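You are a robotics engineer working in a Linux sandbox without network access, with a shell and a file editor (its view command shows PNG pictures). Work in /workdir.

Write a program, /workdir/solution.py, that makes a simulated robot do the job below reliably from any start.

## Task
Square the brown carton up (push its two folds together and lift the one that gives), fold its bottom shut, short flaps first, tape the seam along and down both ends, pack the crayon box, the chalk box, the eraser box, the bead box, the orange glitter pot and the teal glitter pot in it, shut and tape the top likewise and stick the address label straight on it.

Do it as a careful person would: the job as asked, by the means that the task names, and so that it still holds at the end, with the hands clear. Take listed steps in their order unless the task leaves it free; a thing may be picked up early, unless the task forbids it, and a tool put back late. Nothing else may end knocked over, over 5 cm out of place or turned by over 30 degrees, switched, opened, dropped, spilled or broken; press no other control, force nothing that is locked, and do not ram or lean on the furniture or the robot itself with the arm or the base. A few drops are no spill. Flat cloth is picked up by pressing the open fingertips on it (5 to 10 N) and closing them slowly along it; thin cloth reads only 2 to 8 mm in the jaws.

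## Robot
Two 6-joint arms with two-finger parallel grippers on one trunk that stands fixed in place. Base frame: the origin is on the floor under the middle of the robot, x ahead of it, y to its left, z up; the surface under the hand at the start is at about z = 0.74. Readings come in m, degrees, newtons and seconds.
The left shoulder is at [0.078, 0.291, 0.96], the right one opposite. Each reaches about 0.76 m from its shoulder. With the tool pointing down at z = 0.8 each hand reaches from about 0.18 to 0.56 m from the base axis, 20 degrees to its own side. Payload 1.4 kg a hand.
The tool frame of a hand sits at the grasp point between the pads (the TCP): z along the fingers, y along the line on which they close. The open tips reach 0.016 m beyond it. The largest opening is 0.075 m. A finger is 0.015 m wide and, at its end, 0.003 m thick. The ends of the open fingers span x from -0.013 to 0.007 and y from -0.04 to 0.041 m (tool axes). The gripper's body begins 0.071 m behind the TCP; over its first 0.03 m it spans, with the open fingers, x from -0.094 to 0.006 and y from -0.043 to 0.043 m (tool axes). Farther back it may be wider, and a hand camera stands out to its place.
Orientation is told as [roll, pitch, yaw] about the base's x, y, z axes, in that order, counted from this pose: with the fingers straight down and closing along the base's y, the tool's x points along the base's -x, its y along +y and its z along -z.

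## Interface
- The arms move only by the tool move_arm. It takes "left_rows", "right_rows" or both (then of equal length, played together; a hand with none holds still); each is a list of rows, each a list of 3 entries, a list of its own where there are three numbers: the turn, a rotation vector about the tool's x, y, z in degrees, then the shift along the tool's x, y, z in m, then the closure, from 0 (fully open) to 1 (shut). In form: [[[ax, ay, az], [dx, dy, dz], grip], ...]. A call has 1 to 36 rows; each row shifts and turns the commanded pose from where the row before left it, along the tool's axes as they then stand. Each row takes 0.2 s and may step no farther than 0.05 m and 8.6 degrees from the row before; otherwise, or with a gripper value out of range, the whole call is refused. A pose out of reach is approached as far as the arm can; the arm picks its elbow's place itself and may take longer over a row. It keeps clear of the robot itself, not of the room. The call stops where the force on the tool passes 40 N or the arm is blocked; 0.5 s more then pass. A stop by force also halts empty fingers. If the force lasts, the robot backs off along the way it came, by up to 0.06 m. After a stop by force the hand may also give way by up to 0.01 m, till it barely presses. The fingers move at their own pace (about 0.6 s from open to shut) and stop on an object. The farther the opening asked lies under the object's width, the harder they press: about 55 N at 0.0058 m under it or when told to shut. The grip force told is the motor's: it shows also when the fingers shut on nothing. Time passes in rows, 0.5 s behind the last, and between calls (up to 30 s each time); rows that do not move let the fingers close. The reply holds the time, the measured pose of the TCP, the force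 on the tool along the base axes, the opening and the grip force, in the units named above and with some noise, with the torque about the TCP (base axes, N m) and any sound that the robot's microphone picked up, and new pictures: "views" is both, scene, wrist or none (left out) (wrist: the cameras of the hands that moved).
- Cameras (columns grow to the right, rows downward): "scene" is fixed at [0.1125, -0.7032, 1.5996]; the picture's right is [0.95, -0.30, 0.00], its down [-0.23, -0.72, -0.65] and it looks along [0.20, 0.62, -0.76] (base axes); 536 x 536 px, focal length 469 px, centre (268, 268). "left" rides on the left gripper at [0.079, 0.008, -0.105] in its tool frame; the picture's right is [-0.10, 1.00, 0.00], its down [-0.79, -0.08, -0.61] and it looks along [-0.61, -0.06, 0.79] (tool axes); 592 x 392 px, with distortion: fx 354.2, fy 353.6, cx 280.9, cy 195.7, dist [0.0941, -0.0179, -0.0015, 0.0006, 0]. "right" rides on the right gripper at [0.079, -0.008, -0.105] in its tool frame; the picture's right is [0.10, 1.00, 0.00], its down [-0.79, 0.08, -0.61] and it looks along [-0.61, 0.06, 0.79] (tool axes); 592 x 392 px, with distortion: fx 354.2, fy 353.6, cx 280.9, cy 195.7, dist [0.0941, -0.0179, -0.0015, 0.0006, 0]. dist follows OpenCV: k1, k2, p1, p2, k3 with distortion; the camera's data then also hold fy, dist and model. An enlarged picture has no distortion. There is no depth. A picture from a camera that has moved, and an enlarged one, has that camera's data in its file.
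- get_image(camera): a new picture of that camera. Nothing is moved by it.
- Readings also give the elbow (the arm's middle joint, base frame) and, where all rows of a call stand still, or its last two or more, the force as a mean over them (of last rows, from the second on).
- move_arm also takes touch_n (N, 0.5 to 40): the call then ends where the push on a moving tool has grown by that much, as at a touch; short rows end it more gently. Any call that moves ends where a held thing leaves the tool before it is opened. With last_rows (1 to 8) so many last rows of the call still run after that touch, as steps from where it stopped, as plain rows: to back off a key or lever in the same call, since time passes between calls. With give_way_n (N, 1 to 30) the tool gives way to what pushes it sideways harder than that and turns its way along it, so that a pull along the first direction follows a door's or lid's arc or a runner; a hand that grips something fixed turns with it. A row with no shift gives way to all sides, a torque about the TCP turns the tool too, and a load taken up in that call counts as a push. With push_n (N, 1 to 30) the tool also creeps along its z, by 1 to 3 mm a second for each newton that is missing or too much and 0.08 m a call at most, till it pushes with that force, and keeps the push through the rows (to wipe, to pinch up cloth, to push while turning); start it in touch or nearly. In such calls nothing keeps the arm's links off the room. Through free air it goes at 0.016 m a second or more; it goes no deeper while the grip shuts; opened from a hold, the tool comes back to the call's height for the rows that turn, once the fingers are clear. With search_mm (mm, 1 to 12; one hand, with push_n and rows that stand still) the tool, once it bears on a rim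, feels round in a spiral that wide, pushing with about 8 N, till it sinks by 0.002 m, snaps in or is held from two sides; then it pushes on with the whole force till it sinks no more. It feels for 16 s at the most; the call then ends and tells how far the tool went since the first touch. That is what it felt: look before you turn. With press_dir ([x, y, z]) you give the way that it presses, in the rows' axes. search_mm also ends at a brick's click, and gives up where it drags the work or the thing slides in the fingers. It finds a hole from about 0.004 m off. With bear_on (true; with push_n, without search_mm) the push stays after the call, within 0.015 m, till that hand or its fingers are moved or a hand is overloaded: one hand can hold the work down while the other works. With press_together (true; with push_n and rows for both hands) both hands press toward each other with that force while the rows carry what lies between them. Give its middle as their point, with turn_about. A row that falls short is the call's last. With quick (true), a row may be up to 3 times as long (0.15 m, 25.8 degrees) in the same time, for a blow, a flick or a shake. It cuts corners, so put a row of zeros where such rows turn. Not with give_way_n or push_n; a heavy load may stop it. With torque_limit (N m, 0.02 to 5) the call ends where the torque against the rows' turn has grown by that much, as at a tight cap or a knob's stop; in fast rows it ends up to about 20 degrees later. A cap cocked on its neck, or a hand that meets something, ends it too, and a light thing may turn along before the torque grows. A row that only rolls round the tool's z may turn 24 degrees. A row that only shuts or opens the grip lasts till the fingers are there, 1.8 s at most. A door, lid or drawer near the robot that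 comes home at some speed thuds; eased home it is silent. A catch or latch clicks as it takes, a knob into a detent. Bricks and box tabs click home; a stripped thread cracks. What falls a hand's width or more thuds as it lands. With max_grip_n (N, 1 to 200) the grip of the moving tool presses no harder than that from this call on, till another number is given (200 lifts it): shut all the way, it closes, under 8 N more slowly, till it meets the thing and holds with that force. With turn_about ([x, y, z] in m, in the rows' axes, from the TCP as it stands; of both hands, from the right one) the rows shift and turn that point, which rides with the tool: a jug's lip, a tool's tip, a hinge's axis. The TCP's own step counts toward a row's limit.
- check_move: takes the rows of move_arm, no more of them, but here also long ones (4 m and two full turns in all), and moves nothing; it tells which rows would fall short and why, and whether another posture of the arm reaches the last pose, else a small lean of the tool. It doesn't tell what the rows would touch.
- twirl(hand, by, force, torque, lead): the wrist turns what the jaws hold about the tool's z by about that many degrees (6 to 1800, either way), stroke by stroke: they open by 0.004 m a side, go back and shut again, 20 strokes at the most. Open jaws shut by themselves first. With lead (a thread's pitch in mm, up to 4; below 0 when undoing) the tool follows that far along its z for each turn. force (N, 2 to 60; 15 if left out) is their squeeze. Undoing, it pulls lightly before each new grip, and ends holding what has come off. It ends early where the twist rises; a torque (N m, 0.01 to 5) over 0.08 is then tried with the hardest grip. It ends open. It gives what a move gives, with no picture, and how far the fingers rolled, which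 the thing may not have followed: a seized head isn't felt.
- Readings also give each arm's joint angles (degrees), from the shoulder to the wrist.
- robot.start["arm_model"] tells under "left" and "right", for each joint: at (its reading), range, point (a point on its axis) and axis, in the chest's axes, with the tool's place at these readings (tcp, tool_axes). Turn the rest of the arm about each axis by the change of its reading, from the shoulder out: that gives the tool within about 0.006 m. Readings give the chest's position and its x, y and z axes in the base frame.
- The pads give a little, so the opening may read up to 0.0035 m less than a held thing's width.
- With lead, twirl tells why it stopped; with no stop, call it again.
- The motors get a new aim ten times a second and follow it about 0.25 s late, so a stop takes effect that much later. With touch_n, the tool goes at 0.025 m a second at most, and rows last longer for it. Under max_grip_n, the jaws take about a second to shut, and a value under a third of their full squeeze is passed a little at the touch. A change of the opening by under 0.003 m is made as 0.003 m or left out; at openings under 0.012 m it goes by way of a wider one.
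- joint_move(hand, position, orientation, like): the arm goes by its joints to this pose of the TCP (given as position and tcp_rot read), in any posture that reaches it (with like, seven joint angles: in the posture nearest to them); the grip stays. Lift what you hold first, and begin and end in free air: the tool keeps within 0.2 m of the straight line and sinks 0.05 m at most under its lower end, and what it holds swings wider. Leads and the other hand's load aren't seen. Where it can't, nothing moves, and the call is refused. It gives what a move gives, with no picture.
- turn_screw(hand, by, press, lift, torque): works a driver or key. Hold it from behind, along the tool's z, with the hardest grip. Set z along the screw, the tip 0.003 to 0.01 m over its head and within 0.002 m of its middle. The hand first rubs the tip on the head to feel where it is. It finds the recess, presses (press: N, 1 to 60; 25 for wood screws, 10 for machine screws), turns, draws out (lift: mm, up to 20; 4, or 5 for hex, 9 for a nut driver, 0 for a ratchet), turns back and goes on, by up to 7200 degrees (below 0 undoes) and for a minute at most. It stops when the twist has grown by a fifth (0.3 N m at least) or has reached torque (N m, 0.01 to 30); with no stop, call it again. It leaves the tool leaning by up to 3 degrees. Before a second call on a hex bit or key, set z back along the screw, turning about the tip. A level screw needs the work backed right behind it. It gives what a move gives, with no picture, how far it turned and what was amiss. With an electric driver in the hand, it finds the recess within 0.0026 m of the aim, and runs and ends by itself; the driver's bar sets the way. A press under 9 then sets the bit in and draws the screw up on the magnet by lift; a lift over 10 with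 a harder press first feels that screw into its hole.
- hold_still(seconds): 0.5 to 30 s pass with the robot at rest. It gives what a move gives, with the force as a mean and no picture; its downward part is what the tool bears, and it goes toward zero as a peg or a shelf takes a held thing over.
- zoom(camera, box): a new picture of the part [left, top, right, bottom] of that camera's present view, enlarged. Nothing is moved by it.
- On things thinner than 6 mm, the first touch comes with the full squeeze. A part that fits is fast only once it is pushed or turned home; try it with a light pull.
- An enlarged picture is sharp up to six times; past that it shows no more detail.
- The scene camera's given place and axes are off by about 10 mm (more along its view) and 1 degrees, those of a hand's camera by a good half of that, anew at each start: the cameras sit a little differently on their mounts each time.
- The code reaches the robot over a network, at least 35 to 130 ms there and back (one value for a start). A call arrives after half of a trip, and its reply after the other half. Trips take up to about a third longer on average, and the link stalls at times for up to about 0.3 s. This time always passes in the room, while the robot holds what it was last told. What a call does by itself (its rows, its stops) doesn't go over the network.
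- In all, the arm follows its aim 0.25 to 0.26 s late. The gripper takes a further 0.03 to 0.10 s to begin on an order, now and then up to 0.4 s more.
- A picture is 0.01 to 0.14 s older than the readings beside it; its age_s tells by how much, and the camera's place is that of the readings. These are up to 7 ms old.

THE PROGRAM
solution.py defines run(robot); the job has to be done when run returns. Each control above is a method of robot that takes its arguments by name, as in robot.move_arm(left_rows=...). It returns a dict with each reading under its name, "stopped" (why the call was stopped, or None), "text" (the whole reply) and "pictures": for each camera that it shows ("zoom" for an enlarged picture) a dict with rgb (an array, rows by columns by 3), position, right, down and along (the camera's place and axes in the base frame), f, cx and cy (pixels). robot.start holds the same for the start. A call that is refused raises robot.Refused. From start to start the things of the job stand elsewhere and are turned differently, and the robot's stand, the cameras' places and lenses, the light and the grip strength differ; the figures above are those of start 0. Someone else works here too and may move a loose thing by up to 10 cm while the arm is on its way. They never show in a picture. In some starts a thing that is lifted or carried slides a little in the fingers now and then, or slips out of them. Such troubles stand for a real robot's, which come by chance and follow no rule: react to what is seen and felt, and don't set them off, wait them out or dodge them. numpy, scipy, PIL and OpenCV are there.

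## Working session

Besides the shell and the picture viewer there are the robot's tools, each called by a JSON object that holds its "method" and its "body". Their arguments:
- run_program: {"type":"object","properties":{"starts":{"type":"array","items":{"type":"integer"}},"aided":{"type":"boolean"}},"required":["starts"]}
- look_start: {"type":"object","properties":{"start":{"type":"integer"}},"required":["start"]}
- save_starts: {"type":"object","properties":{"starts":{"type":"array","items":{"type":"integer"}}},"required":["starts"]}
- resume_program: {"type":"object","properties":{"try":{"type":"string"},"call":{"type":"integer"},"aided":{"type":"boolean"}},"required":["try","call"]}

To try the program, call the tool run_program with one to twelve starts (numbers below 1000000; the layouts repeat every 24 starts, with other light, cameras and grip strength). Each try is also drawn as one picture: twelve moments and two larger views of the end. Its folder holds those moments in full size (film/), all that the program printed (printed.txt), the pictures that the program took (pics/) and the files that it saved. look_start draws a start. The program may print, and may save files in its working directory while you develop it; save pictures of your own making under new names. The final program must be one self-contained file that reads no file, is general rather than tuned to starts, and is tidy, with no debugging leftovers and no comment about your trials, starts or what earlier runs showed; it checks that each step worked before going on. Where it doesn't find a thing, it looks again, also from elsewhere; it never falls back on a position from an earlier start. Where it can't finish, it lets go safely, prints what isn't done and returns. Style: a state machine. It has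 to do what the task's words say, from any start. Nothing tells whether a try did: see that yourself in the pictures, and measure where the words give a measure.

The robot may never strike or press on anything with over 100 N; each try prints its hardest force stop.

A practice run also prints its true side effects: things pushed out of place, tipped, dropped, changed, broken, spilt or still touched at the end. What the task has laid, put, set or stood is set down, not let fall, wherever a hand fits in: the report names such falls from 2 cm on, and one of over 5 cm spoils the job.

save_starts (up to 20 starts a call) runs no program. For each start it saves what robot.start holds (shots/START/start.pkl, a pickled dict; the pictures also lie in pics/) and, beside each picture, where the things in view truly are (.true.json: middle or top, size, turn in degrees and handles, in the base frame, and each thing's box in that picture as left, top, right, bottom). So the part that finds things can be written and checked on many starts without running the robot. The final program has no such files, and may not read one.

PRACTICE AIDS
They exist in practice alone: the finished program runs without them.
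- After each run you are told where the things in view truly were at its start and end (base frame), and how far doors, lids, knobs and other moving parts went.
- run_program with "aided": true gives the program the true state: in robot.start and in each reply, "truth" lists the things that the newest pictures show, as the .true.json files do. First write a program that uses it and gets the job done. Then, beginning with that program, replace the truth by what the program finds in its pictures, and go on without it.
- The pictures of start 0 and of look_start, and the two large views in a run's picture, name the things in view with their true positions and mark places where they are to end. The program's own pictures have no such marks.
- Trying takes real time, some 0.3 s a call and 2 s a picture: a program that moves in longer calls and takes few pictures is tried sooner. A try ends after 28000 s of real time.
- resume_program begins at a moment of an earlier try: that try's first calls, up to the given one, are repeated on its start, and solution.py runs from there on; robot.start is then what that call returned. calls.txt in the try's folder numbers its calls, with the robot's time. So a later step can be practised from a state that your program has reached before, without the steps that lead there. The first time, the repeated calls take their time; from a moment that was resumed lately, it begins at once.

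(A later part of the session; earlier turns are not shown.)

{"method": "resume_program", "body": {"try": "095_start14", "call": 133, "aided": true}}

```text
start 14: the program ran to its end; ended at 260 s after 13 calls; force stops 0; side effects: mailing left is still touched; mailing right bottom is still touched; picture: runs/096_start14/film.png
truly, at the start (base frame, m): brown carton middle [0.458, 0.111, 0.742], turned -97.0 degrees; crayon box middle [0.397, 0.357, 0.75], turned -139.0 degrees; brown carton inside top [0.419, 0.116, 0.818], turned -97.0 degrees; chalk box middle [0.515, 0.395, 0.752], turned -133.0 degrees; eraser box middle [0.652, 0.281, 0.754], turned -88.0 degrees; bead box middle [0.668, 0.488, 0.755], turned 157.0 degrees; orange glitter pot middle [0.612, 0.379, 0.761], turned -89.0 degrees; teal glitter pot middle [0.458, 0.507, 0.761], turned 27.0 degrees; address label middle [0.58, -0.406, 0.815], turned -89.0 degrees; brown carton back bottom flap middle [0.357, -0.027, 0.751], turned to 0.0 degrees (shut 90.0, open 0.0); brown carton back wall middle [0.44, -0.037, 0.751], turned to 178.0 degrees (shut 90.0, open 0.0); brown carton front bottom flap middle [0.375, 0.122, 0.742], turned to 0.0 degrees (shut 90.0, open 0.0); brown carton left bottom flap middle [0.383, 0.151, 0.748], turned to 0.0 degrees (shut 90.0, open 0.0); brown carton left wall middle [0.462, 0.141, 0.748], turned to 2.0 degrees (shut 90.0, open 0.0); brown carton back top flap middle [0.523, -0.048, 0.751], turned to 0.0 degrees (shut 90.0, open 0.0); brown carton front top flap middle [0.542, 0.101, 0.742], turned to 0.0 degrees (shut 90.0, open 0.0)
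truly, at the end (base frame, m): brown carton middle [0.418, -0.133, 0.867], turned -25.0 degrees; crayon box middle [0.397, 0.357, 0.75], turned -139.0 degrees; brown carton inside top [0.448, -0.064, 0.908], turned -25.0 degrees; chalk box middle [0.515, 0.395, 0.752], turned -133.0 degrees; eraser box middle [0.652, 0.281, 0.754], turned -88.0 degrees; bead box middle [0.668, 0.488, 0.755], turned 157.0 degrees; orange glitter pot middle [0.612, 0.379, 0.761], turned -89.0 degrees; teal glitter pot middle [0.458, 0.507, 0.761], turned 27.0 degrees; brown carton right bottom flap middle [0.558, -0.119, 0.955], turned to -1.9 degrees (shut 90.0, open 0.0); brown carton left wall middle [0.369, -0.027, 0.863], turned to 77.3 degrees (shut 90.0, open 0.0); brown carton right wall middle [0.561, -0.118, 0.875], turned to 77.3 degrees (shut 90.0, open 0.0); brown carton left bottom flap middle [0.365, -0.027, 0.943], turned to 1.5 degrees (shut 90.0, open 0.0); brown carton back bottom flap middle [0.51, -0.005, 0.955], turned to -10.5 degrees (shut 90.0, open 0.0); brown carton front bottom flap middle [0.413, -0.133, 0.95], turned to 0.0 degrees (shut 90.0, open 0.0); brown carton left top flap middle [0.373, -0.027, 0.784], turned to -0.0 degrees (shut 90.0, open 0.0); brown carton back wall middle [0.512, -0.012, 0.871], turned to 102.7 degrees (shut 90.0, open 0.0)
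truly, parts that move: brown carton back bottom flap turns from 90 (shut) to 0 (open) degrees: 0 at the start, -24 to 0 on the way, -10.5 at the end; brown carton back wall turns from 90 (shut) to 0 (open) degrees: 178 at the start, 48.4 to 178 on the way, 102.7 at the end; brown carton front bottom flap turns from 90 (shut) to 0 (open) degrees: 0 at the start, 0 to 0 on the way, 0 at the end; brown carton left bottom flap turns from 90 (shut) to 0 (open) degrees: 0 at the start, 0 to 2.8 on the way, 1.5 at the end; brown carton left wall turns from 90 (shut) to 0 (open) degrees: 2 at the start, 2 to 131.6 on the way, 77.3 at the end; brown carton back top flap turns from 90 (shut) to 0 (open) degrees: 0 at the start, -0.5 to 0 on the way, -0.5 at the end; brown carton front top flap turns from 90 (shut) to 0 (open) degrees: 0 at the start, 0 to 4.2 on the way, 1.4 at the end; brown carton left top flap turns from 90 (shut) to 0 (open) degrees: 0 at the start, 0 to 0 on the way, -0 at the end
failed: ^^^^^^^^^^^^^
  File "solution.py", line 620, in play
    raise Trouble(stopped[:100])
<run_path>.Trouble: out of reach

state true_up todo 11
```

```bash
cd /workdir; dev/l.sh 3 0.7 | cut -c1-220
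```

```text
/workdir/runs/096_start14
   #135 carton (466,-60,861) -37 th69 (1,2,3,-10) o0.95 c1.90 s1.00 | 
  hold right F (0.0, -32, 1) (15,22,16,28,9,24,30)
  cup [10. 70.] 21
  cup [10. 40.] 40
#144 t255 goal l (348,-21,878) e(-4,4,-10) r(2,2,0) f(-4,3,6) w50 F3 L(10,9,-10) | r (551,-117,948) e(-3,-1,-1) r(0,0,-1) f(-1,-1,1) w2 F11 L(10,-9,10)
   #145 goal (477,-52,861) -37 th88 (-5,3,-2,-8) o0.91 c1.86 s0.94 |  Kb:-10
  #146 t260 move_arm !!  left hand out of reach, approached as far as the arm can: row 11 (row 11: the arm would meet the robot's body; short by 0.006 m and 0.0 degrees)
Traceback (most recent call last):
  File "solution.py", line 2911, in run
    experiment(job, job.body)
    ~~~~~~~~~~^^^^^^^^^^^^^^^
  File "solution.py", line 2931, in experiment
    body.move(left=[last,last.shifted(corner(sheared(goal,70))-corner(goal))],speed=.04); arms('back'); fitlog('back%d'%th,sheared(goal,82))
    ~~~~~~~~~^^^^^^^^^^^^^^^^^^^^^^^^^^^^^^^^^^^^^^^^^^^^^^^^^^^^^^^^^^^^^^^^^^^^^^^^^^^
  File "solution.py", line 669, in move
    self.play(paths, **options)
    ~~~~~~~~~^^^^^^^^^^^^^^^^^^
  File "solution.py", line 620, in play
    raise Trouble(stopped[:100])
<run_path>.Trouble: out of reach

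end #146 t260 wall 49 ['square the carton up', 'fold the bottom shut and tape it', 'pack the crayon box', 'pack the chalk box', 'pack the eraser box', 'pack the bead box', 'pack the orange glitter pot', 'pack the teal gl
```

View /workdir/tmp/m.png

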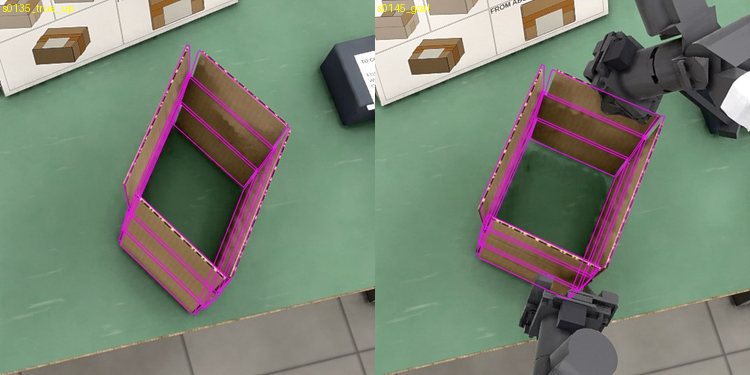

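```bash
cd /workdir; python3 - <<'EOF'
s=open('dev/y5.py').read()
a=s.index("    for th in (90,110,128):")
s=s[:a]+'''    for th in (112,130):
        G=sheared(goal,th); body.move(left=[cup(sheared(goal,t),10,62) for t in np.linspace(95,th,4)],speed=.06); arms('over'); fitlog('over%d'%th,G)
        body.move(left=[cup(sheared(goal,t),10,62) for t in np.linspace(th-5,90,3)],speed=.05); body.move(left=drawn_back(body.left.aimed,.035)); arms('back'); C=fitlog('back%d'%th,sheared(goal,88))
        body.move(left=[drawn_back(cup(C,10,55),.03),cup(C,10,55)],speed=.06)
'''
open('dev/y5.py','w').write(s)
EOF
dev/b.sh dev/y5.py runs/095_start14/ck_0133_true_up.pkl
```

```text
resume: runs/095_start14/ck_0133_true_up.pkl
```

{"method": "resume_program", "body": {"try": "095_start14", "call": 133, "aided": true}}

```text
start 14: the program ran to its end; ended at 292 s after 24 calls; force stops 0; side effects: mailing is still touched; mailing left is still touched; mailing right bottom is still touched; picture: runs/097_start14/film.png
truly, at the start (base frame, m): brown carton middle [0.458, 0.111, 0.742], turned -97.0 degrees; crayon box middle [0.397, 0.357, 0.75], turned -139.0 degrees; brown carton inside top [0.419, 0.116, 0.818], turned -97.0 degrees; chalk box middle [0.515, 0.395, 0.752], turned -133.0 degrees; eraser box middle [0.652, 0.281, 0.754], turned -88.0 degrees; bead box middle [0.668, 0.488, 0.755], turned 157.0 degrees; orange glitter pot middle [0.612, 0.379, 0.761], turned -89.0 degrees; teal glitter pot middle [0.458, 0.507, 0.761], turned 27.0 degrees; address label middle [0.58, -0.406, 0.815], turned -89.0 degrees; brown carton back bottom flap middle [0.357, -0.027, 0.751], turned to 0.0 degrees (shut 90.0, open 0.0); brown carton back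 wall middle [0.44, -0.037, 0.751], turned to 178.0 degrees (shut 90.0, open 0.0); brown carton front bottom flap middle [0.375, 0.122, 0.742], turned to 0.0 degrees (shut 90.0, open 0.0); brown carton left bottom flap middle [0.383, 0.151, 0.748], turned to 0.0 degrees (shut 90.0, open 0.0); brown carton left wall middle [0.462, 0.141, 0.748], turned to 2.0 degrees (shut 90.0, open 0.0); brown carton back top flap middle [0.523, -0.048, 0.751], turned to 0.0 degrees (shut 90.0, open 0.0); brown carton front top flap middle [0.542, 0.101, 0.742], turned to 0.0 degrees (shut 90.0, open 0.0)
truly, at the end (base frame, m): brown carton middle [0.427, -0.125, 0.865], turned -31.0 degrees; crayon box middle [0.397, 0.357, 0.75], turned -139.0 degrees; brown carton inside top [0.465, -0.06, 0.908], turned -31.0 degrees; chalk box middle [0.515, 0.395, 0.752], turned -133.0 degrees; eraser box middle [0.652, 0.281, 0.754], turned -88.0 degrees; bead box middle [0.668, 0.488, 0.755], turned 157.0 degrees; orange glitter pot middle [0.612, 0.379, 0.761], turned -89.0 degrees; teal glitter pot middle [0.458, 0.507, 0.761], turned 27.0 degrees; address label middle [0.58, -0.406, 0.815], turned -89.0 degrees; brown carton right bottom flap middle [0.562, -0.122, 0.953], turned to -1.4 degrees (shut 90.0, open 0.0); brown carton left wall middle [0.384, -0.009, 0.864], turned to 82.6 degrees (shut 90.0, open 0.0); brown carton left bottom flap middle [0.38, -0.01, 0.944], turned to 1.4 degrees (shut 90.0, open 0.0); brown carton right wall middle [0.566, -0.121, 0.873], turned to 82.6 degrees (shut 90.0, open 0.0); brown carton left top flap middle [0.388, -0.009, 0.784], turned to -0.0 degrees (shut 90.0, open 0.0); brown carton front bottom flap middle [0.423, -0.126, 0.949],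 turned to 0.0 degrees (shut 90.0, open 0.0); brown carton back bottom flap middle [0.522, 0.0, 0.955], turned to -10.5 degrees (shut 90.0, open 0.0)
truly, parts that move: brown carton back bottom flap turns from 90 (shut) to 0 (open) degrees: 0 at the start, -10.5 to 0 on the way, -10.5 at the end; brown carton back wall turns from 90 (shut) to 0 (open) degrees: 178 at the start, 80.6 to 178 on the way, 95.9 at the end; brown carton front bottom flap turns from 90 (shut) to 0 (open) degrees: 0 at the start, 0 to 0 on the way, 0 at the end; brown carton left bottom flap turns from 90 (shut) to 0 (open) degrees: 0 at the start, 0 to 2.8 on the way, 1.4 at the end; brown carton left wall turns from 90 (shut) to 0 (open) degrees: 2 at the start, 2 to 99.4 on the way, 82.6 at the end; brown carton back top flap turns from 90 (shut) to 0 (open) degrees: 0 at the start, -0.5 to 0 on the way, -0.5 at the end; brown carton front top flap turns from 90 (shut) to 0 (open) degrees: 0 at the start, 0 to 0 on the way, 0 at the end; brown carton right bottom flap turns from 90 (shut) to 0 (open) degrees: -0 at the start, -2.2 to 2.3 on the way, -1.4 at the end
state true_up todo 11
```

```bash
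cd /workdir; dev/l.sh 3 0.7 over back | cut -c1-220
```

```text
/workdir/runs/097_start14
   #135 carton (466,-60,861) -37 th69 (1,2,3,-10) o0.95 c1.90 s1.00 | 
  hold right F (0.0, -32, 1) (16,22,16,28,9,24,30)
  cup [10. 70.] 21
  cup [10. 40.] 40
#144 t256 goal l (350,-22,880) e(-2,3,-9) r(2,2,0) f(-6,4,7) w50 F2 L(10,9,-19) | r (553,-116,949) e(-1,0,0) r(0,0,-1) f(-1,-1,1) w2 F9 L(10,-9,10)
   #145 goal (477,-50,861) -36 th86 (-3,3,-3,-7) o0.91 c1.85 s0.94 |  Kb:-10
#146 t262 over l (407,44,881) e(-3,5,-8) r(1,1,2) f(-4,3,3) w50 F6 L(10,-9,10) | r (554,-119,950) e(0,-4,1) r(0,0,0) f(-1,0,0) w2 F6 L(10,-9,10)
   #147 over112 (498,-38,861) -48 th98 (-7,5,-6,-3) o0.88 c1.82 s0.88 | 
#149 t269 back l (329,-16,911) e(5,-6,6) r(-1,-1,0) f(-9,7,6) w50 F4 L(-10,9,10) | r (554,-119,950) e(0,-4,1) r(0,0,0) f(-1,0,0) w2 F5 L(10,-9,10)
   #150 back112 (481,-53,861) -37 th88 (-4,4,-3,-7) o0.91 c1.84 s0.95 |  Kb:-10
#152 t278 over l (481,80,893) e(5,1,4) r(0,-1,1) f(-3,2,1) w50 F7 L(10,-9,10) | r (556,-124,950) e(2,-8,1) r(-1,0,-1) f(-1,1,-1) w2 F5 L(10,-9,10)
   #153 over130 (485,-59,861) -31 th82 (-4,5,-8,6) o0.91 c1.86 s0.95 |  Kb:-10
#155 t287 back l (328,-14,911) e(4,-3,6) r(-1,-1,0) f(-8,6,5) w50 F5 L(-10,9,10) | r (555,-122,949) e(1,-6,0) r(0,0,0) f(-1,1,0) w2 F5 L(10,-9,10)
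   #156 back130 (475,-67,861) -32 th82 (-3,3,-1,-8) o0.93 c1.84 s0.95 |  Kb:-10
end #157 t292 wall 103 ['square the carton up', 'fold the bottom shut and tape it', 'pack the crayon box', 'pack the chalk box', 'pack the eraser box', 'pack the bead box', 'pack the orange glitter pot', 'pack the teal g
```

View /workdir/tmp/m.png

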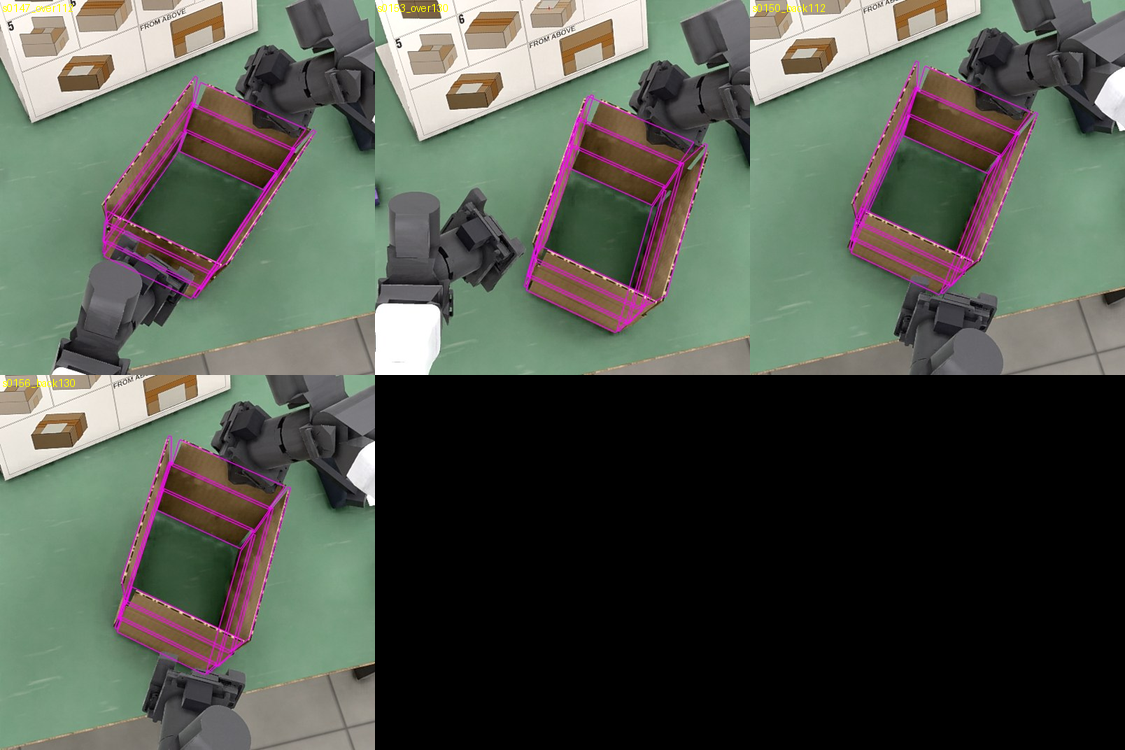

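```bash
cd /workdir; python3 - <<'EOF'
s=open('src/g2_flaps.py').read()
a=s.index('def cup(carton'); b=s.index('def crease_far_flap')
new='''def lean_far_flap(body, carton, shapes=()):
    """Pinch the far flap and lean it in.

    With shapes, the left hand pinches the left flap, both hands first lead the tube through these, and the left holds on."""
    count, cartons = len(shapes), [carton, carton, *shapes]
    keys = pinch_keys(carton.upper[FAR], *[0] * count, 25, 55) + [Key(28, 28, .045, .045, True), clear_of(28)]
    _, right = best_hold(body, "right", FAR, keys, cartons, holds(-4, 4))
    body.approach("right", right[0], closure(.045), 0)
    body.move(right=[right[1], 1, 1, 1, 1], speed=.08)
    if shapes:
        partners = body.right.angles(stack([right[1], *right[1:]]))
        _, left = best_hold(body, "left", LEFT, pinch_keys(carton.upper[LEFT], *[0] * (count + 4)), cartons, holds(-9, -3), partners)
        body.approach("left", left[0], closure(.045), 0)
        body.move(left=[left[1], 1, 1, 1, 1], speed=.08); dbg("both")
        body.move(left[2:2 + count], right[2:2 + count], speed=.06, spin=20); dbg("squared")
    body.move(right=[(right[-4], -1.5 * Z), right[-3], (right[-2], FREE)] + [closure(.045)] * 3 + [right[-1]], speed=.08, spin=30)


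def truing_shapes(carton, goal):
    """The tube on its way to the goal: sheared beyond square, the more the more it has sprung back, and then square."""
    beyond = np.clip(90 + 1.5 * (90 - carton.corner), 60, 128)
    return [goal._replace(pose=goal.pose.turned(rot(Z, .5 * (90 - corner)), goal.pose.p), corner=corner)
            for corner in (90, (90 + beyond) / 2, beyond, (90 + beyond) / 2, 90)]


'''
s=s[:a]+new+s[b:]
s=s.replace('''def best_stance(body, carton, side, keys, obstacles, liking=lambda stance: 0):''','''def best_stance(body, carton, side, keys, obstacles, liking=lambda stance: 0, partner=None):''')
s=s.replace('''    rooms = body.ease("right", stack([pose for way in ways for pose in way]), obstacles, width=0).reshape(len(ways), -1)
    best = np.argmin(crowding(rooms) + [liking''','''    rooms = body.ease("right", stack([pose for way in ways for pose in way]), obstacles, width=0, partner=partner)
    rooms = rooms.reshape(len(ways), -1)
    best = np.argmin(crowding(rooms) + [liking''')
s=s.replace('best_stance(body, carton, FAR, keys, carton.flaps_up(FAR))','best_stance(body, carton, FAR, keys, carton.flaps_up(FAR), partner=body.left.q)')
s=s.replace('for swing in range(-10, 11, 5)]','for swing in range(-15, 11, 5)]')
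open('src/g2_flaps.py','w').write(s)

s=open('src/b_arm.py').read()
s=s.replace('''    def pose_at(self, q):''','''    @property
    def pinching(self):
        return self.grip == 1 and self.width > .0012

    def pose_at(self, q):''')
open('src/b_arm.py','w').write(s)
s=open('src/d_body.py').read()
s=s.replace('if arm.held is None and not arm.force.any()]','if arm.held is None and not arm.pinching and not arm.force.any()]')
open('src/d_body.py','w').write(s)

s=open('src/h_job.py').read()
s=s.replace('''            pinching = arm.grip == 1 and arm.width > .0012
            body.move(**{hand: [FREE] + [closure(arm.width + .02)] * 3 * pinching}, max_grip_n=200)''','''            body.move(**{hand: [FREE] + [closure(arm.width + .02)] * 3 * arm.pinching}, max_grip_n=200)''')
a=s.index('    def true_up(self):'); b=s.index('    # -------------------------------------------------------------- shutting and taping an end')
s=s[:a]+'''    def true_up(self):
        """Bring the tube to its spot and square it, with the far flap leaned in as a brace."""
        carton = self.see_carton(spread=.02, turn=10, shear=12)
        lean_far_flap(self.body, carton, truing_shapes(carton, self.work)); dbg("trued")
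        self.carton = self.work.folded([FAR], 25)
        return "crease"

    def crease(self):
        body, carton = self.body, self.see_carton(shear=10, bend=(6, 15, 6, 6))
        if carton.upper[FAR] < 10 or not near(carton.pose, self.work.pose, .025, 8):
            self.let_go()
            return "true_up"
        crease_far_flap(body, carton); dbg("creased")
        self.carton = carton.folded([FAR], 60)._replace(corner=90.0)
        self.let_go()
        carton = self.see_carton(shear=6, bend=(6, 15, 6, 6))
        if carton.upper[FAR] < 42 or abs(carton.corner - 90) > 9:
            return "crease"
        self.done(SQUARE)
        return "centre"

'''+s[b:]
s=s.replace('''        return "pack" if set(PACK.values()) & set(self.todo) else "lean"
''','''        if self.end == "top" and set(PACK.values()) & set(self.todo):
            return "pack"
        return "lean" if self.carton.upper[FAR] < 10 else "fold"
''')
s=s.replace('''        self.carton = self.carton.folded([FAR], 25)
        return "fold"''','''        self.carton = self.carton.folded([FAR], 25)
        self.body.park("right")
        self.see_carton(bend=(6, 15, 6, 6))
        return "centre"''')
s=s.replace('''        body = self.body
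        body.park("right")
        carton = self.see_carton(shear=6 * (self.end == "bottom"), bend=(10, 15, 10, 10))
        folding''','''        body, carton = self.body, self.carton
        folding''')
s=s.replace('"centre": 8,','"centre": 40,')
open('src/h_job.py','w').write(s)
s=open('dev/dry.py').read()
s=s.replace("_pop=Squaring.pop; Squaring.pop=lambda s,f: (_pop(s,f),True)[1]","lib.dbg=lib.arms=lambda *a,**k: None")
open('dev/dry.py','w').write(s)
EOF
cat src/*.py > tmp/lib.py; cd dev; cat off.py | head -40; OMP_NUM_THREADS=1 python3 - <<'EOF'
import sys; sys.argv=['x','-v']
from dry import *
dry(14,'fold')
EOF
```

```text
import sys,json,glob,pickle; sys.path.insert(0,'/workdir/tmp')
from lib import *
np.set_printoptions(precision=3, suppress=True, linewidth=200)
class FakeRobot:
    def __init__(s,n=12): s.start=pickle.load(open('/workdir/shots/%d/start.pkl'%n,'rb'))
def fake_body():
    b=Body(FakeRobot())
    for h,a in b.arms.items(): a.q=a.aim=a.angles(PARK[h])
    return b
def truth(n):
    T={}
    for f in sorted(glob.glob('/workdir/shots/%d/pics/*.true.json'%n)):
        j=json.load(open(f))
        for t in (j['things'] if isinstance(j,dict) else j): T[t['name']]=t
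    return T
def log(*a): print(*a)
def ints(v): return '(' + ','.join('%d' % round(x) for x in v) + ')'
import lib; lib.log=log
def why(b,h,poses,obstacles=(),width=None):
    out=[]
    for P in poses:
        q=b.arms[h].angles(P); m,r=b.arms[h].balls(q[None],width); s='j%s:%.0f'%(ints(q),room_in_joints(q))
        if len(obstacles):
            d=np.array([distance_to(o,m[0])-r for o in obstacles]); k=np.unravel_index(d.argmin(),d.shape); s+=' o%d b%d %.0f'%(k[0],k[1],1000*d.min())
        out.append(s)
    print('   ',' | '.join(out))
lib.ints=ints; lib.dbg=lib.arms=lambda *a,**k: None
EDGE={0:.18,1:.25,2:.20,3:.26,4:.33,5:.31,6:.30,7:.29,8:.27,9:.26,10:.27,11:.34,12:.24,13:.20,14:.30,15:.31,16:.22,17:.38,18:.31,19:.19,20:.30,21:.30,22:.2,23:.21}
def work_spot_of(n):
    x=float(np.clip(.47,EDGE[n]+.125,max(EDGE[n]+.30,.45))); return x,-.05-.5*max(x-.47,0),-38
def flat_truth(T):
    if 'brown carton' in T: t=T['brown carton']; return level(*t['centre'][:2],TABLE,t['yaw'])@level(.0732,0,0,0)
    t=T['brown carton back wall']; return level(*t['centre'][:2],TABLE,heading(t['axis'])+90)@level(-.0765,0,0,0)
== find_carton
== calibrate
== survey
  squaring rooms (12)
  work [ 0.47  -0.05   0.861] flat [0.449 0.038 0.74 ] -97 -> [0.449 0.038 0.74 ] -97
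== shift_gun
  gun rest [ 0.315 -0.48   0.74 ] 50 91 24
== make_room
== place_flat
== square
== stand_up
  stand (35, 15, -1, 45) 10
== true_up
  hold right F (0.0, -32, 1) (15,21,17,18,18,18,17,28,9,24,31)
  hold left L (-0.03, 56, -1) (34,24,18,14,9,14,18,18,-1,18,8)
== crease
  stance F (0.02, 21, -15) (18,15,18,20,20,19,15)
== centre
L14 sim 136s cpu 20s {'make_room': 1, 'place_flat': 1} 
        squaring rooms (12)
        work [ 0.47  -0.05   0.861] flat [0.449 0.038 0.74 ] -97 -> [0.449 0.038 0.74 ] -97
        gun rest [ 0.315 -0.48   0.74 ] 50 91 24
```

```bash
cd /workdir/dev; cat > t30.py <<'EOF'
from off import *
b=fake_body()
for x,th in ((.47,69),(.435,55),(.51,69)):
  goal=standing(x,-.05-.5*max(x-.47,0),-38); C=goal._replace(corner=th,upper=(0,0,0,-10))
  for share in (0,.5,1):
    beyond=np.clip(90+1.5*(90-th),60,128)
    shapes=[goal._replace(pose=goal.pose.turned(rot(Z, share*(90-c)),goal.pose.p),corner=c) for c in (90,beyond,90)]
    count=3; cartons=[C,C,*shapes]
    keys = pinch_keys(0, *[0] * count, 25, 55) + [Key(28, 28, .045, .045, True), clear_of(28)]
    print(x,th,share)
    _, right = best_hold(b, "right", FAR, keys, cartons, holds(-4, 4))
    partners = b.right.angles(stack([right[1], *right[1:]]))
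    for rng in ((-9,-8),(-6,-5),(-3,0)):
        h,left=best_hold(b,"left",LEFT,pinch_keys(-10,*[0]*(count+4)),cartons,holds(*rng),partners)
EOF
OMP_NUM_THREADS=1 python3 t30.py
```

```text
0.47 69 0
  hold right F (-0.02, -44, 1) (24,29,25,9,25,22,3,20,36)
  hold left L (-0.08, 28, -1) (16,14,8,5,8,8,8,8,-5)
  hold left L (-0.05, 48, -1) (31,21,15,11,15,15,13,15,6)
  hold left L (-0.03, 60, -1) (38,21,14,7,14,14,12,14,8)
0.47 69 0.5
  hold right F (0.0, -32, 1) (14,21,17,18,17,28,9,24,31)
  hold left L (-0.08, 28, -1) (16,14,8,5,8,8,-1,8,-4)
  hold left L (-0.05, 48, -1) (31,21,15,11,15,15,-1,15,6)
  hold left L (-0.03, 60, -1) (38,21,14,7,14,14,0,14,7)
0.47 69 1
  hold right F (0.0, -32, 1) (14,21,17,28,17,28,9,24,31)
  hold left L (-0.08, 28, -1) (16,14,8,5,8,8,-1,8,-4)
  hold left L (-0.05, 48, -1) (31,21,15,11,15,15,-1,15,6)
  hold left L (-0.03, 60, -1) (38,21,14,7,14,14,0,14,7)
0.435 55 0
  hold right F (0.0, -32, 1) (22,27,25,9,25,28,9,24,35)
  hold left L (-0.08, 28, -1) (20,15,8,4,8,8,-2,8,-4)
  hold left L (-0.05, 48, -1) (34,23,15,9,15,15,-2,15,6)
  hold left L (-0.03, 56, -1) (24,26,18,9,18,18,-2,18,3)
0.435 55 0.5
  hold right F (0.01, -28, 1) (19,26,23,24,23,28,10,24,34)
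  hold left L (-0.08, 28, -1) (20,15,8,4,8,8,-7,8,-1)
  hold left L (-0.05, 48, -1) (34,23,15,9,15,15,-8,15,9)
  hold left L (-0.03, 56, -1) (26,26,18,9,18,18,-8,18,5)
0.435 55 1
  hold right F (0.01, -28, 1) (19,26,23,26,23,28,10,24,34)
  hold left L (-0.08, 28, -1) (20,15,8,4,8,8,-7,8,-1)
  hold left L (-0.05, 48, -1) (34,23,15,9,15,15,-8,15,9)
  hold left L (-0.03, 56, -1) (26,26,18,9,18,18,-8,18,5)
0.51 69 0
  hold right F (-0.03, -48, 1) (19,25,20,-11,20,22,1,21,33)
  hold left L (-0.08, 32, -1) (9,12,5,4,5,5,5,5,1)
  hold left L (-0.05, 48, -1) (24,21,15,11,15,15,11,15,5)
  hold left L (-0.03, 60, -1) (31,21,14,7,14,14,9,14,6)
0.51 69 0.5
  hold right F (-0.02, -44, 1) (17,23,17,16,17,22,3,20,32)
  hold left L (-0.08, 32, -1) (9,12,5,4,5,5,5,5,2)
  hold left L (-0.05, 48, -1) (24,21,15,11,15,15,13,15,6)
  hold left L (-0.03, 60, -1) (31,21,14,7,14,14,12,14,8)
0.51 69 1
  hold right F (-0.02, -44, 1) (17,23,17,28,17,22,3,20,32)
  hold left L (-0.08, 32, -1) (9,12,5,4,5,5,5,5,2)
  hold left L (-0.05, 48, -1) (24,21,15,11,15,15,13,15,6)
  hold left L (-0.03, 60, -1) (31,21,14,7,14,14,12,14,8)
```

```bash
cd /workdir/dev; cat > t30.py <<'EOF'
from off import *
b=fake_body()
for x,th in ((.47,69),(.435,55),(.51,69)):
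  goal=standing(x,-.05-.5*max(x-.47,0),-38); C=goal._replace(corner=th,upper=(0,0,0,-10))
  for share in (.5,1):
    beyond=np.clip(90+1.5*(90-th),60,128)
    shapes=[goal._replace(pose=goal.pose.turned(rot(Z, share*(90-c)),goal.pose.p),corner=c) for c in (90,beyond,90)]
    count=3; cartons=[C,C,*shapes]
    keys = pinch_keys(0, *[0] * count, 25, 55) + [Key(28, 28, .045, .045, True), clear_of(28)]
    print(x,th,share)
    for hs in ([(-.05,48,-1)],[(-.03,60,-1)],[(-.05,64,-1)],[(-.09,64,-1)]):
        h,left=best_hold(b,"left",LEFT,pinch_keys(-10,*[0]*count),cartons,hs)
        _, right = best_hold(b, "right", FAR, keys, cartons, holds(-4, 4), b.left.angles(stack([left[1],*left[1:]])))
EOF
OMP_NUM_THREADS=1 python3 t30.py | paste - - 2>/dev/null | head -0; OMP_NUM_THREADS=1 python3 t30.py | sed 's/  hold//'
```

```text
0.47 69 0.5
 left L (-0.05, 48, -1) (31,21,15,11,15)
 right F (0.01, -36, 1) (21,27,23,20,23,16,-2,12,1)
 left L (-0.03, 60, -1) (38,21,14,7,14)
 right F (0.02, -32, 1) (19,25,21,19,21,17,-6,14,5)
 left L (-0.05, 64, -1) (42,4,-2,0,-2)
 right F (0.01, -36, 1) (21,27,23,20,23,16,-2,12,28)
 left L (-0.09, 64, -1) (24,-4,-4,-3,-4)
 right F (0.0, -32, 1) (14,21,17,18,17,28,9,24,31)
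0.47 69 1
 left L (-0.05, 48, -1) (31,21,15,11,15)
 right F (0.01, -36, 1) (21,27,23,20,23,16,-2,12,1)
 left L (-0.03, 60, -1) (38,21,14,7,14)
 right F (0.02, -32, 1) (19,25,21,19,21,17,-6,14,5)
 left L (-0.05, 64, -1) (42,4,-2,0,-2)
 right F (0.01, -36, 1) (21,27,23,20,23,16,-2,12,28)
 left L (-0.09, 64, -1) (24,-4,-4,-3,-4)
 right F (0.0, -32, 1) (14,21,17,28,17,28,9,24,31)
0.435 55 0.5
 left L (-0.05, 48, -1) (34,23,15,9,15)
 right F (0.01, -36, 1) (28,33,28,18,28,16,-2,12,1)
 left L (-0.03, 60, -1) (40,22,14,5,14)
 right F (0.02, -32, 1) (25,31,25,16,25,17,-6,14,5)
 left L (-0.05, 64, -1) (42,6,-2,0,-2)
 right F (0.01, -36, 1) (28,33,28,18,28,16,-2,12,28)
 left L (-0.09, 64, -1) (25,-2,-4,-3,-4)
 right F (0.0, -32, 1) (22,27,25,25,25,28,9,24,35)
0.435 55 1
 left L (-0.05, 48, -1) (34,23,15,9,15)
 right F (0.01, -36, 1) (28,33,28,18,28,16,-2,12,1)
 left L (-0.03, 60, -1) (40,22,14,5,14)
 right F (0.02, -32, 1) (25,31,25,16,25,17,-6,14,5)
 left L (-0.05, 64, -1) (42,6,-2,0,-2)
 right F (0.01, -36, 1) (28,33,28,18,28,16,-2,12,28)
 left L (-0.09, 64, -1) (25,-2,-4,-3,-4)
 right F (0.0, -32, 1) (22,27,25,28,25,28,9,24,35)
0.51 69 0.5
 left L (-0.05, 48, -1) (24,21,15,11,15)
 right F (0.01, -36, 1) (13,20,14,12,14,16,-2,12,1)
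 left L (-0.03, 60, -1) (31,21,14,7,14)
 right F (0.01, -36, 1) (13,20,14,12,14,16,-6,12,4)
 left L (-0.05, 64, -1) (37,4,-2,0,-2)
 right F (0.0, -40, 1) (16,22,17,15,17,15,-2,11,27)
 left L (-0.09, 64, -1) (24,-4,-4,-3,-4)
 right F (-0.02, -44, 1) (17,23,17,16,17,22,3,20,32)
0.51 69 1
 left L (-0.05, 48, -1) (24,21,15,11,15)
 right F (0.01, -36, 1) (13,20,14,20,14,16,-2,12,1)
 left L (-0.03, 60, -1) (31,21,14,7,14)
 right F (0.01, -36, 1) (13,20,14,20,14,16,-6,12,4)
 left L (-0.05, 64, -1) (37,4,-2,0,-2)
 right F (0.0, -40, 1) (16,22,17,22,17,15,-2,11,27)
 left L (-0.09, 64, -1) (24,-4,-4,-3,-4)
 right F (-0.02, -44, 1) (17,23,17,28,17,22,3,20,32)
```

```bash
cd /workdir; python3 - <<'EOF'
s=open('src/g2_flaps.py').read()
s=s.replace('''def pinch_keys(start, *angles):
    return [clear_of(start), Key(start, start, .045, .045, True)] + [Key(a, a, 0, .045) for a in angles]''','''def pinch_keys(start, *angles, radius=.045):
    return [clear_of(start), Key(start, start, .045, radius, True)] + [Key(a, a, 0, radius) for a in angles]''')
s=s.replace('''        _, left = best_hold(body, "left", LEFT, pinch_keys(carton.upper[LEFT], *[0] * (count + 4)), cartons, holds(-9, -3), partners)
''','''        keys = pinch_keys(carton.upper[LEFT], *[0] * (count + 4), radius=.057)
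        _, left = best_hold(body, "left", LEFT, keys, cartons, holds(-9, -5), partners)
''')
s=s.replace("rot(Z, .5 * (90 - corner))","rot(Z, .7 * (90 - corner))")
open('src/g2_flaps.py','w').write(s)
EOF
cat src/*.py > tmp/lib.py; cd dev; OMP_NUM_THREADS=1 python3 - <<'EOF' | tail -9
import sys; sys.argv=['x','-v']
from dry import *
dry(14,'fold')
EOF
cd ..; cat > dev/y4.py <<'EOF'
def experiment(job, body):
    global SNAPS; SNAPS=True
    drive(job, until=('fold',), troubles=0)
    SNAPS=False
    if not TROUBLES: drive(job, until=('centre',), troubles=0)
EOF
dev/b.sh dev/y4.py runs/095_start14/ck_0133_true_up.pkl
```

```text
  hold right F (0.0, -32, 1) (15,21,17,20,24,20,17,28,9,24,31)
  hold left L (-0.05, 52, -1) (34,28,21,17,13,17,21,21,2,21,17)
== crease
  stance F (0.02, 21, -15) (18,15,18,20,20,19,15)
== centre
L14 sim 136s cpu 20s {'make_room': 1, 'place_flat': 1} 
        squaring rooms (12)
        work [ 0.47  -0.05   0.861] flat [0.449 0.038 0.74 ] -97 -> [0.449 0.038 0.74 ] -97
        gun rest [ 0.315 -0.48   0.74 ] 50 91 24
resume: runs/095_start14/ck_0133_true_up.pkl
```

{"method": "resume_program", "body": {"try": "095_start14", "call": 133, "aided": true}}

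```text
start 14: the program ran to its end; ended at 565 s after 163 calls; force stops 0; side effects: mailing back bottom is still touched; mailing back top is still touched; picture: runs/098_start14/film.png
truly, at the start (base frame, m): brown carton middle [0.458, 0.111, 0.742], turned -97.0 degrees; crayon box middle [0.397, 0.357, 0.75], turned -139.0 degrees; brown carton inside top [0.419, 0.116, 0.818], turned -97.0 degrees; chalk box middle [0.515, 0.395, 0.752], turned -133.0 degrees; eraser box middle [0.652, 0.281, 0.754], turned -88.0 degrees; bead box middle [0.668, 0.488, 0.755], turned 157.0 degrees; orange glitter pot middle [0.612, 0.379, 0.761], turned -89.0 degrees; teal glitter pot middle [0.458, 0.507, 0.761], turned 27.0 degrees; address label middle [0.58, -0.406, 0.815], turned -89.0 degrees; brown carton back bottom flap middle [0.357, -0.027, 0.751], turned to 0.0 degrees (shut 90.0, open 0.0); brown carton back wall middle [0.44, -0.037, 0.751], turned to 178.0 degrees (shut 90.0, open 0.0); brown carton front bottom flap middle [0.375, 0.122, 0.742], turned to 0.0 degrees (shut 90.0, open 0.0); brown carton left bottom flap middle [0.383, 0.151, 0.748], turned to 0.0 degrees (shut 90.0, open 0.0); brown carton left wall middle [0.462, 0.141, 0.748], turned to 2.0 degrees (shut 90.0, open 0.0); brown carton back top flap middle [0.523, -0.048, 0.751], turned to 0.0 degrees (shut 90.0, open 0.0); brown carton front top flap middle [0.542, 0.101, 0.742], turned to 0.0 degrees (shut 90.0, open 0.0)
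truly, at the end (base frame, m): brown carton middle [0.348, 0.429, 0.875], turned 28.0 degrees; crayon box middle [0.355, 0.458, 0.75], turned 162.0 degrees; chalk box middle [0.515, 0.395, 0.752], turned -133.0 degrees; eraser box middle [0.652, 0.281, 0.754], turned -88.0 degrees; bead box middle [0.668, 0.488, 0.755], turned 157.0 degrees; orange glitter pot middle [0.612, 0.379, 0.761], turned -89.0 degrees; teal glitter pot middle [0.458, 0.507, 0.761], turned 27.0 degrees; address label middle [0.58, -0.406, 0.815], turned -89.0 degrees; brown carton left bottom flap middle [0.293, 0.503, 0.941], turned to 73.9 degrees (shut 90.0, open 0.0); brown carton back bottom flap middle [0.242, 0.567, 0.866], turned to 1.2 degrees (shut 90.0, open 0.0); brown carton left wall middle [0.267, 0.454, 0.973], turned to 87.6 degrees (shut 90.0, open 0.0); brown carton back wall middle [0.209, 0.491, 0.858], turned to 92.4 degrees (shut 90.0, open 0.0); brown carton front bottom flap middle [0.382, 0.505, 0.883], turned to -1.2 degrees (shut 90.0, open 0.0); brown carton right bottom flap middle [0.306, 0.515, 0.801], turned to 69.4 degrees (shut 90.0, open 0.0); brown carton left top flap middle [0.236, 0.381, 0.966], turned to -0.0 degrees (shut 90.0, open 0.0); brown carton back top flap middle [0.176, 0.414, 0.851], turned to 1.4 degrees (shut 90.0, open 0.0)
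truly, parts that move: brown carton back bottom flap turns from 90 (shut) to 0 (open) degrees: 0 at the start, -14.8 to 67.9 on the way, 1.2 at the end; brown carton back wall turns from 90 (shut) to 0 (open) degrees: 178 at the start, 87.6 to 178 on the way, 92.4 at the end; brown carton front bottom flap turns from 90 (shut) to 0 (open) degrees: 0 at the start, -6.9 to 0.2 on the way, -1.2 at the end; brown carton left bottom flap turns from 90 (shut) to 0 (open) degrees: 0 at the start, 0 to 124 on the way, 73.9 at the end; brown carton left wall turns from 90 (shut) to 0 (open) degrees: 2 at the start, 2 to 92.4 on the way, 87.6 at the end; brown carton back top flap turns from 90 (shut) to 0 (open) degrees: 0 at the start, -2.1 to 6.7 on the way, 1.4 at the end; brown carton front top flap turns from 90 (shut) to 0 (open) degrees: 0 at the start, 0 to 0 on the way, 0 at the end; brown carton right bottom flap turns from 90 (shut) to 0 (open) degrees: -0 at the start, -0.8 to 122.4 on the way, 69.4 at the end
check_tape: the carton is not as expected
state check_tape todo 10
```

```bash
cd /workdir; dev/l.sh 5 0.5 | cut -c1-200
```

```text
/workdir/runs/098_start14
== true_up #133 t226 wall 0
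   #135 carton (466,-60,861) -37 th69 (1,2,3,-10) o0.94 c1.90 s1.00 | 
  hold right F (0.0, -32, 1) (15,22,16,19,22,19,16,28,9,24,30)
  hold left L (-0.05, 56, -1) (38,23,18,15,11,15,18,18,3,18,18)
#143 t256 both l (497,19,964) e(-1,0,1) r(0,0,0) f(6,-5,-5) w2 F4 L(10,11,-15) | r (548,-124,941) e(-3,-1,-8) r(0,1,0) f(1,0,2) w2 F8 L(-10,9,-17)
   #144 both  Kb:-11
#145 t260 squared l (481,36,967) e(3,-6,3) r(-1,0,-2) f(1,-1,-1) w2 F6 L(-10,9,-10) | r (551,-123,945) e(-3,-7,-4) r(-1,1,0) f(1,2,-2) w2 F10 L(10,-9,-6)
   #146 squared 
#147 t265 trued l (481,37,968) e(4,-4,3) r(-1,-1,0) f(-1,1,1) w2 F4 L(-10,9,-10) | r (521,-91,979) e(1,-1,-5) r(0,0,0) f(-5,-1,5) w45 F3 L(-10,-9,10)
   #148 trued  Rb:22
== crease #148 t265 wall 52
   #150 carton (475,-53,861) -38 th88 (-1,25,-1,1) o0.93 c1.83 s0.85 |  Rb:22
  stance F (0.015, 21, -15) (16,13,16,13,18,17,13)
#161 t293 creased l (480,41,965) e(2,0,0) r(-1,0,1) f(-1,0,1) w2 F3 L(-10,9,-10) | r (489,-13,977) e(-2,-1,-9) r(-1,1,0) f(0,-1,4) w0 F2 L(-10,-9,-10)
   #162 creased  Rb:62
way_out left lack 0.004 cost 0.05 start 0.003
   #169 carton (470,-52,861) -34 th86 (2,81,3,-7) o0.93 c1.77 s1.00 | 
== centre #169 t308 wall 114
== fold #169 t308 wall 114
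== fold #169 t308 wall 114
  stance F (0.015, 18, -15) (17,15,15,14,13,12,12,14)
  stance N (0.015, 12, -5) (27,26,25,23,20,15,16,15)
  hold left L (-0.09, 64, -1) (39,36,34,26,27,16,17)
  hold left R (0.05, -32, 1) (18,24,29,36,21,33,30)
  attitude right (17,10,1,21,22,21,22,21,22,21,22,21,22,21,22) (13,73,-67)
#180 t330 near l (241,563,934) e(-1,2,0) r(0,0,0) f(-1,0,1) w22 F3 L(10,-9,10) | r (416,-2,905) e(-7,0,-1) r(1,2,0) f(-1,1,-10) w0 F9 L(-10,9,-10)
#194 t354 toe l (458,50,895) e(2,0,-7) r(0,0,0) f(-2,1,-3) w36 F5 L(10,11,-19) | r (454,7,908) e(-2,-2,3) r(-1,0,0) f(1,0,-4) w0 F11 L(10,-26,9)
#195 t355 foot l (445,66,952) e(3,-2,-1) r(0,0,0) f(-10,7,6) w36 F3 L(-10,-9,10) | r (453,8,893) e(3,-5,-11) r(-1,-1,0) f(0,1,-5) w0 F9 L(-10,9,-10)
#199 t364 68 l (415,25,926) e(0,-2,2) r(-3,0,0) f(-5,2,0) w2 F7 L(10,9,-10) | r (476,-8,990) e(-1,-1,-10) r(-1,2,0) f(1,0,3) w0 F3 L(-10,-5,-10)
#202 t372 above l (415,25,927) e(0,-2,3) r(-3,0,0) f(-4,2,-1) w2 F7 L(10,9,-10) | r (538,-57,958) e(0,0,-1) r(0,0,0) f(-1,1,0) w0 F3 L(-23,-10,3)
#203 t374 on l (414,25,924) e(-1,-3,0) r(-1,0,-1) f(-4,2,-1) w2 F5 L(10,9,-10) | r (543,-55,935) e(5,3,6) r(0,-2,0) f(0,1,-6) w0 F9 L(-19,9,-10)
#204 t376 out l (375,-6,942) e(3,-2,-2) r(0,0,0) f(-5,2,-1) w20 F5 L(-10,9,10) | r (538,-60,927) e(0,-3,-2) r(-2,-1,0) f(0,1,-4) w0 F3 L(-19,9,-10)
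#205 t377 flat l (375,-4,941) e(3,-1,-3) r(0,0,0) f(-4,1,0) w20 F5 L(-10,9,10) | r (544,-53,919) e(4,1,7) r(-1,-2,0) f(1,2,-8) w0 F8 L(10,9,-10)
#206 t378 pinned l (374,-4,941) e(2,-1,-3) r(0,0,0) f(-4,1,0) w20 F5 L(-10,9,10) | r (546,-52,914) e(6,3,2) r(0,-2,0) f(0,1,-13) w0 F16 L(10,9,-10)
#211 t396 leaned l (417,-50,981) e(3,-6,-1) r(-1,0,0) f(-2,3,2) w45 F4 L(-10,-9,10) | r (548,-50,914) e(8,5,2) r(0,-3,0) f(-1,0,-13) w0 F13 L(10,9,-10)
#216 t407 both l (407,-3,890) e(-5,10,-20) r(2,3,2) f(-2,1,-10) w70 F13 L(10,9,-10) | r (548,-50,914) e(8,5,2) r(0,-3,0) f(-1,0,-13) w0 F15 L(10,9,-10)
   #218 carton (431,-79,861) -38 th90 (90,90,93,93) o0.73 c1.23 s0.78 |  Kb:37 Lb:122 Rb:84
== tape #218 t409 wall 240
   #221 gun (314,-482) 51 o0.85 c1.41 s0.37 err (3,5) 1
#227 t427 gun r (292,-536,746) e(-1,-1,1) r(0,0,0) f(1,0,-6) w22 F4 L(10,9,-10)
  #236 (-121,-42,-15,3,0) (-109,3,-56) trim (0,-2,9)
  #237 (-109,-42,-15,5,0) (-110,-1,-40) trim (0,-1,8)
  #238 (-109,-28,-15,5,0) (-109,0,-36) trim (0,-1,12)
  #239 (-109,-15,-15,5,0) (-109,1,-17) trim (0,-1,14)
  #240 (-109,-6,-10,4,0) (-86,4,4) trim (0,-4,8)
  #241 (-86,12,-5,1,-3) (-88,6,3) trim (3,-7,1)
  #242 (-85,12,4,0,-6) (-95,3,3) trim (6,-9,1)
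  #243 (-65,12,9,0,-6) (-100,4,1) trim (25,-12,1)
  #244 (-40,12,15,0,-6) (-101,23,2) trim (25,-25,1)
  #245 (-20,12,20,0,-6) (-93,16,15) trim (25,-25,1)
#245 t456 begun l (401,-3,886) e(-11,10,-24) r(2,4,1) f(0,0,-11) w70 F16 L(10,9,-10) | r (471,-71,1111) e(44,-56,-10) r(-10,-6,-12) f(-11,6,2) w22 F14 L(-10,9,-10)
  attitude left (16,18,-14,18,18,18,18) (-15,-85,-50)
#251 t472 held l (448,-30,837) e(-19,2,-74) r(10,5,0) f(0,-6,-8) w34 F7 L(10,9,-34) | r (425,-51,1070) e(-2,-36,-51) r(-10,5,-5) f(1,5,-4) w22 F6 L(-10,9,-10)
  #252 (10,12,28,0,-6) (1,33,-15) trim (25,-25,1)
  #253 (45,12,36,0,-6) (21,26,6) trim (25,-25,1)
  #254 t478 move_arm !!  the left forearm leant on something, up to 9 N
  #254 (75,12,44,0,-6) (33,41,13) trim (25,-25,1)
  #255 t480 move_arm !!  the left forearm leant on something, up to 14 N
  #255 (99,12,50,0,-6) (46,56,17) trim (25,-25,1)
  #256 t481 move_arm !!  the left forearm leant on something, up to 13 N
  #256 (53,14,52,0,-3) (20,43,30) trim (25,-25,1)
  #257 t482 move_arm !!  the left forearm leant on something, up to 10 N
  #257 (27,28,52,0,-3) (10,31,32) trim (25,-25,1)
  #258 t483 move_arm !!  the left forearm leant on something, up to 9 N
  #258 (17,29,52,0,-3) (6,22,33) trim (25,-25,1)
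  #259 t484 move_arm !!  the left forearm leant on something, up to 8 N
  #259 (13,30,52,0,-3) (5,19,33) trim (25,-25,1)
  #260 t485 move_arm !!  the left forearm leant on something, up to 7 N
  #260 (12,30,52,0,-3) (4,18,33) trim (25,-25,1)
  #261 t486 move_arm !!  the left forearm leant on something, up to 7 N
  #261 (11,30,52,0,-3) (4,17,33) trim (25,-25,1)
  #262 t486 move_arm !!  the left forearm leant on something, up to 6 N
  #262 (10,31,52,0,-3) (3,16,33) trim (25,-25,1)
  #263 t487 move_arm !!  the left forearm leant on something, up to 6 N
  #263 (10,31,52,0,-3) (3,16,33) trim (25,-25,1)
  #264 t488 move_arm !!  the left forearm leant on something, up to 6 N
  #264 (10,30,52,0,-3) (3,16,33) trim (25,-25,1)
  #265 t489 move_arm !!  the left forearm leant on something, up to 5 N
  #265 (10,31,52,0,-3) (3,15,33) trim (25,-25,1)
  #266 t490 move_arm !!  the left forearm leant on something, up to 5 N
  #266 (9,30,52,0,-3) (2,15,33) trim (25,-25,1)
  #267 t490 move_arm !!  the left forearm leant on something, up to 5 N
  #267 (9,30,52,0,-3) (2,15,33) trim (25,-25,1)
  #268 t492 move_arm !!  the left forearm leant on something, up to 6 N
  #268 (2,-15,52,-9,0) (-57,3,64) trim (0,-25,-25)
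  #269 (2,-30,52,-9,0) (-78,2,85) trim (0,-25,-25)
  #270 (2,-42,52,-9,0) (-82,1,91) trim (0,-25,-25)
  #271 (2,-42,38,-7,0) (-93,-11,76) trim (0,-18,-25)
  #272 (2,-42,25,-7,0) (-87,-4,-22) trim (0,-16,-25)
#273 t501 cut l (441,-35,828) e(-26,-3,-84) r(11,5,-1) f(0,-3,-5) w34 F4 L(10,9,-34) | r (385,4,1137) e(6,-7,8) r(1,-3,-2) f(-7,-2,4) w22 F7 L(-10,-9,10)
   #281 gun (309,-472) 53 o0.86 c1.41 s0.30 err (3,5) -1
== check_tape #284 t530 wall 479
   #285 carton (192,-80,861) -74 th90 (90,90,93,87) o0.01 c0.34 s1.00 |  Kb:8 Lb:74 Rb:69
   #288 carton (173,9,861) -1 th90 (90,90,94,100) o0.03 c0.45 s1.54 |  Kb:9 Lb:74 Rb:70
   #289 carton (324,-339,861) -62 th90 (90,90,93,94) o0.12 c0.28 s0.07 |  Kb:9 Lb:74 Rb:70
   #292 carton (284,-399,861) -36 th90 (90,90,92,93) o0.00 c0.18 s0.02 |  Kb:9 Lb:74 Rb:70
#292 t551 trouble l (259,567,934) e(16,5,0) r(1,-4,2) f(-4,-1,1) w34 F9 L(-10,9,10) | r (352,-157,1074) e(0,0,2) r(0,0,0) f(0,1,2) w50 F4 L(-10,9,-10)
   #293 trouble  Kb:9 Lb:74 Rb:70
TROUBLE check_tape the carton is not as expected
== check_tape #296 t565 wall 543
end #296 t565 wall 543 ['fold the bottom shut and tape it', 'pack the crayon box', 'pack the chalk box', 'pack the eraser box', 'pack the bead box', 'pack the orange glitter pot', 'pack the teal glitt
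```

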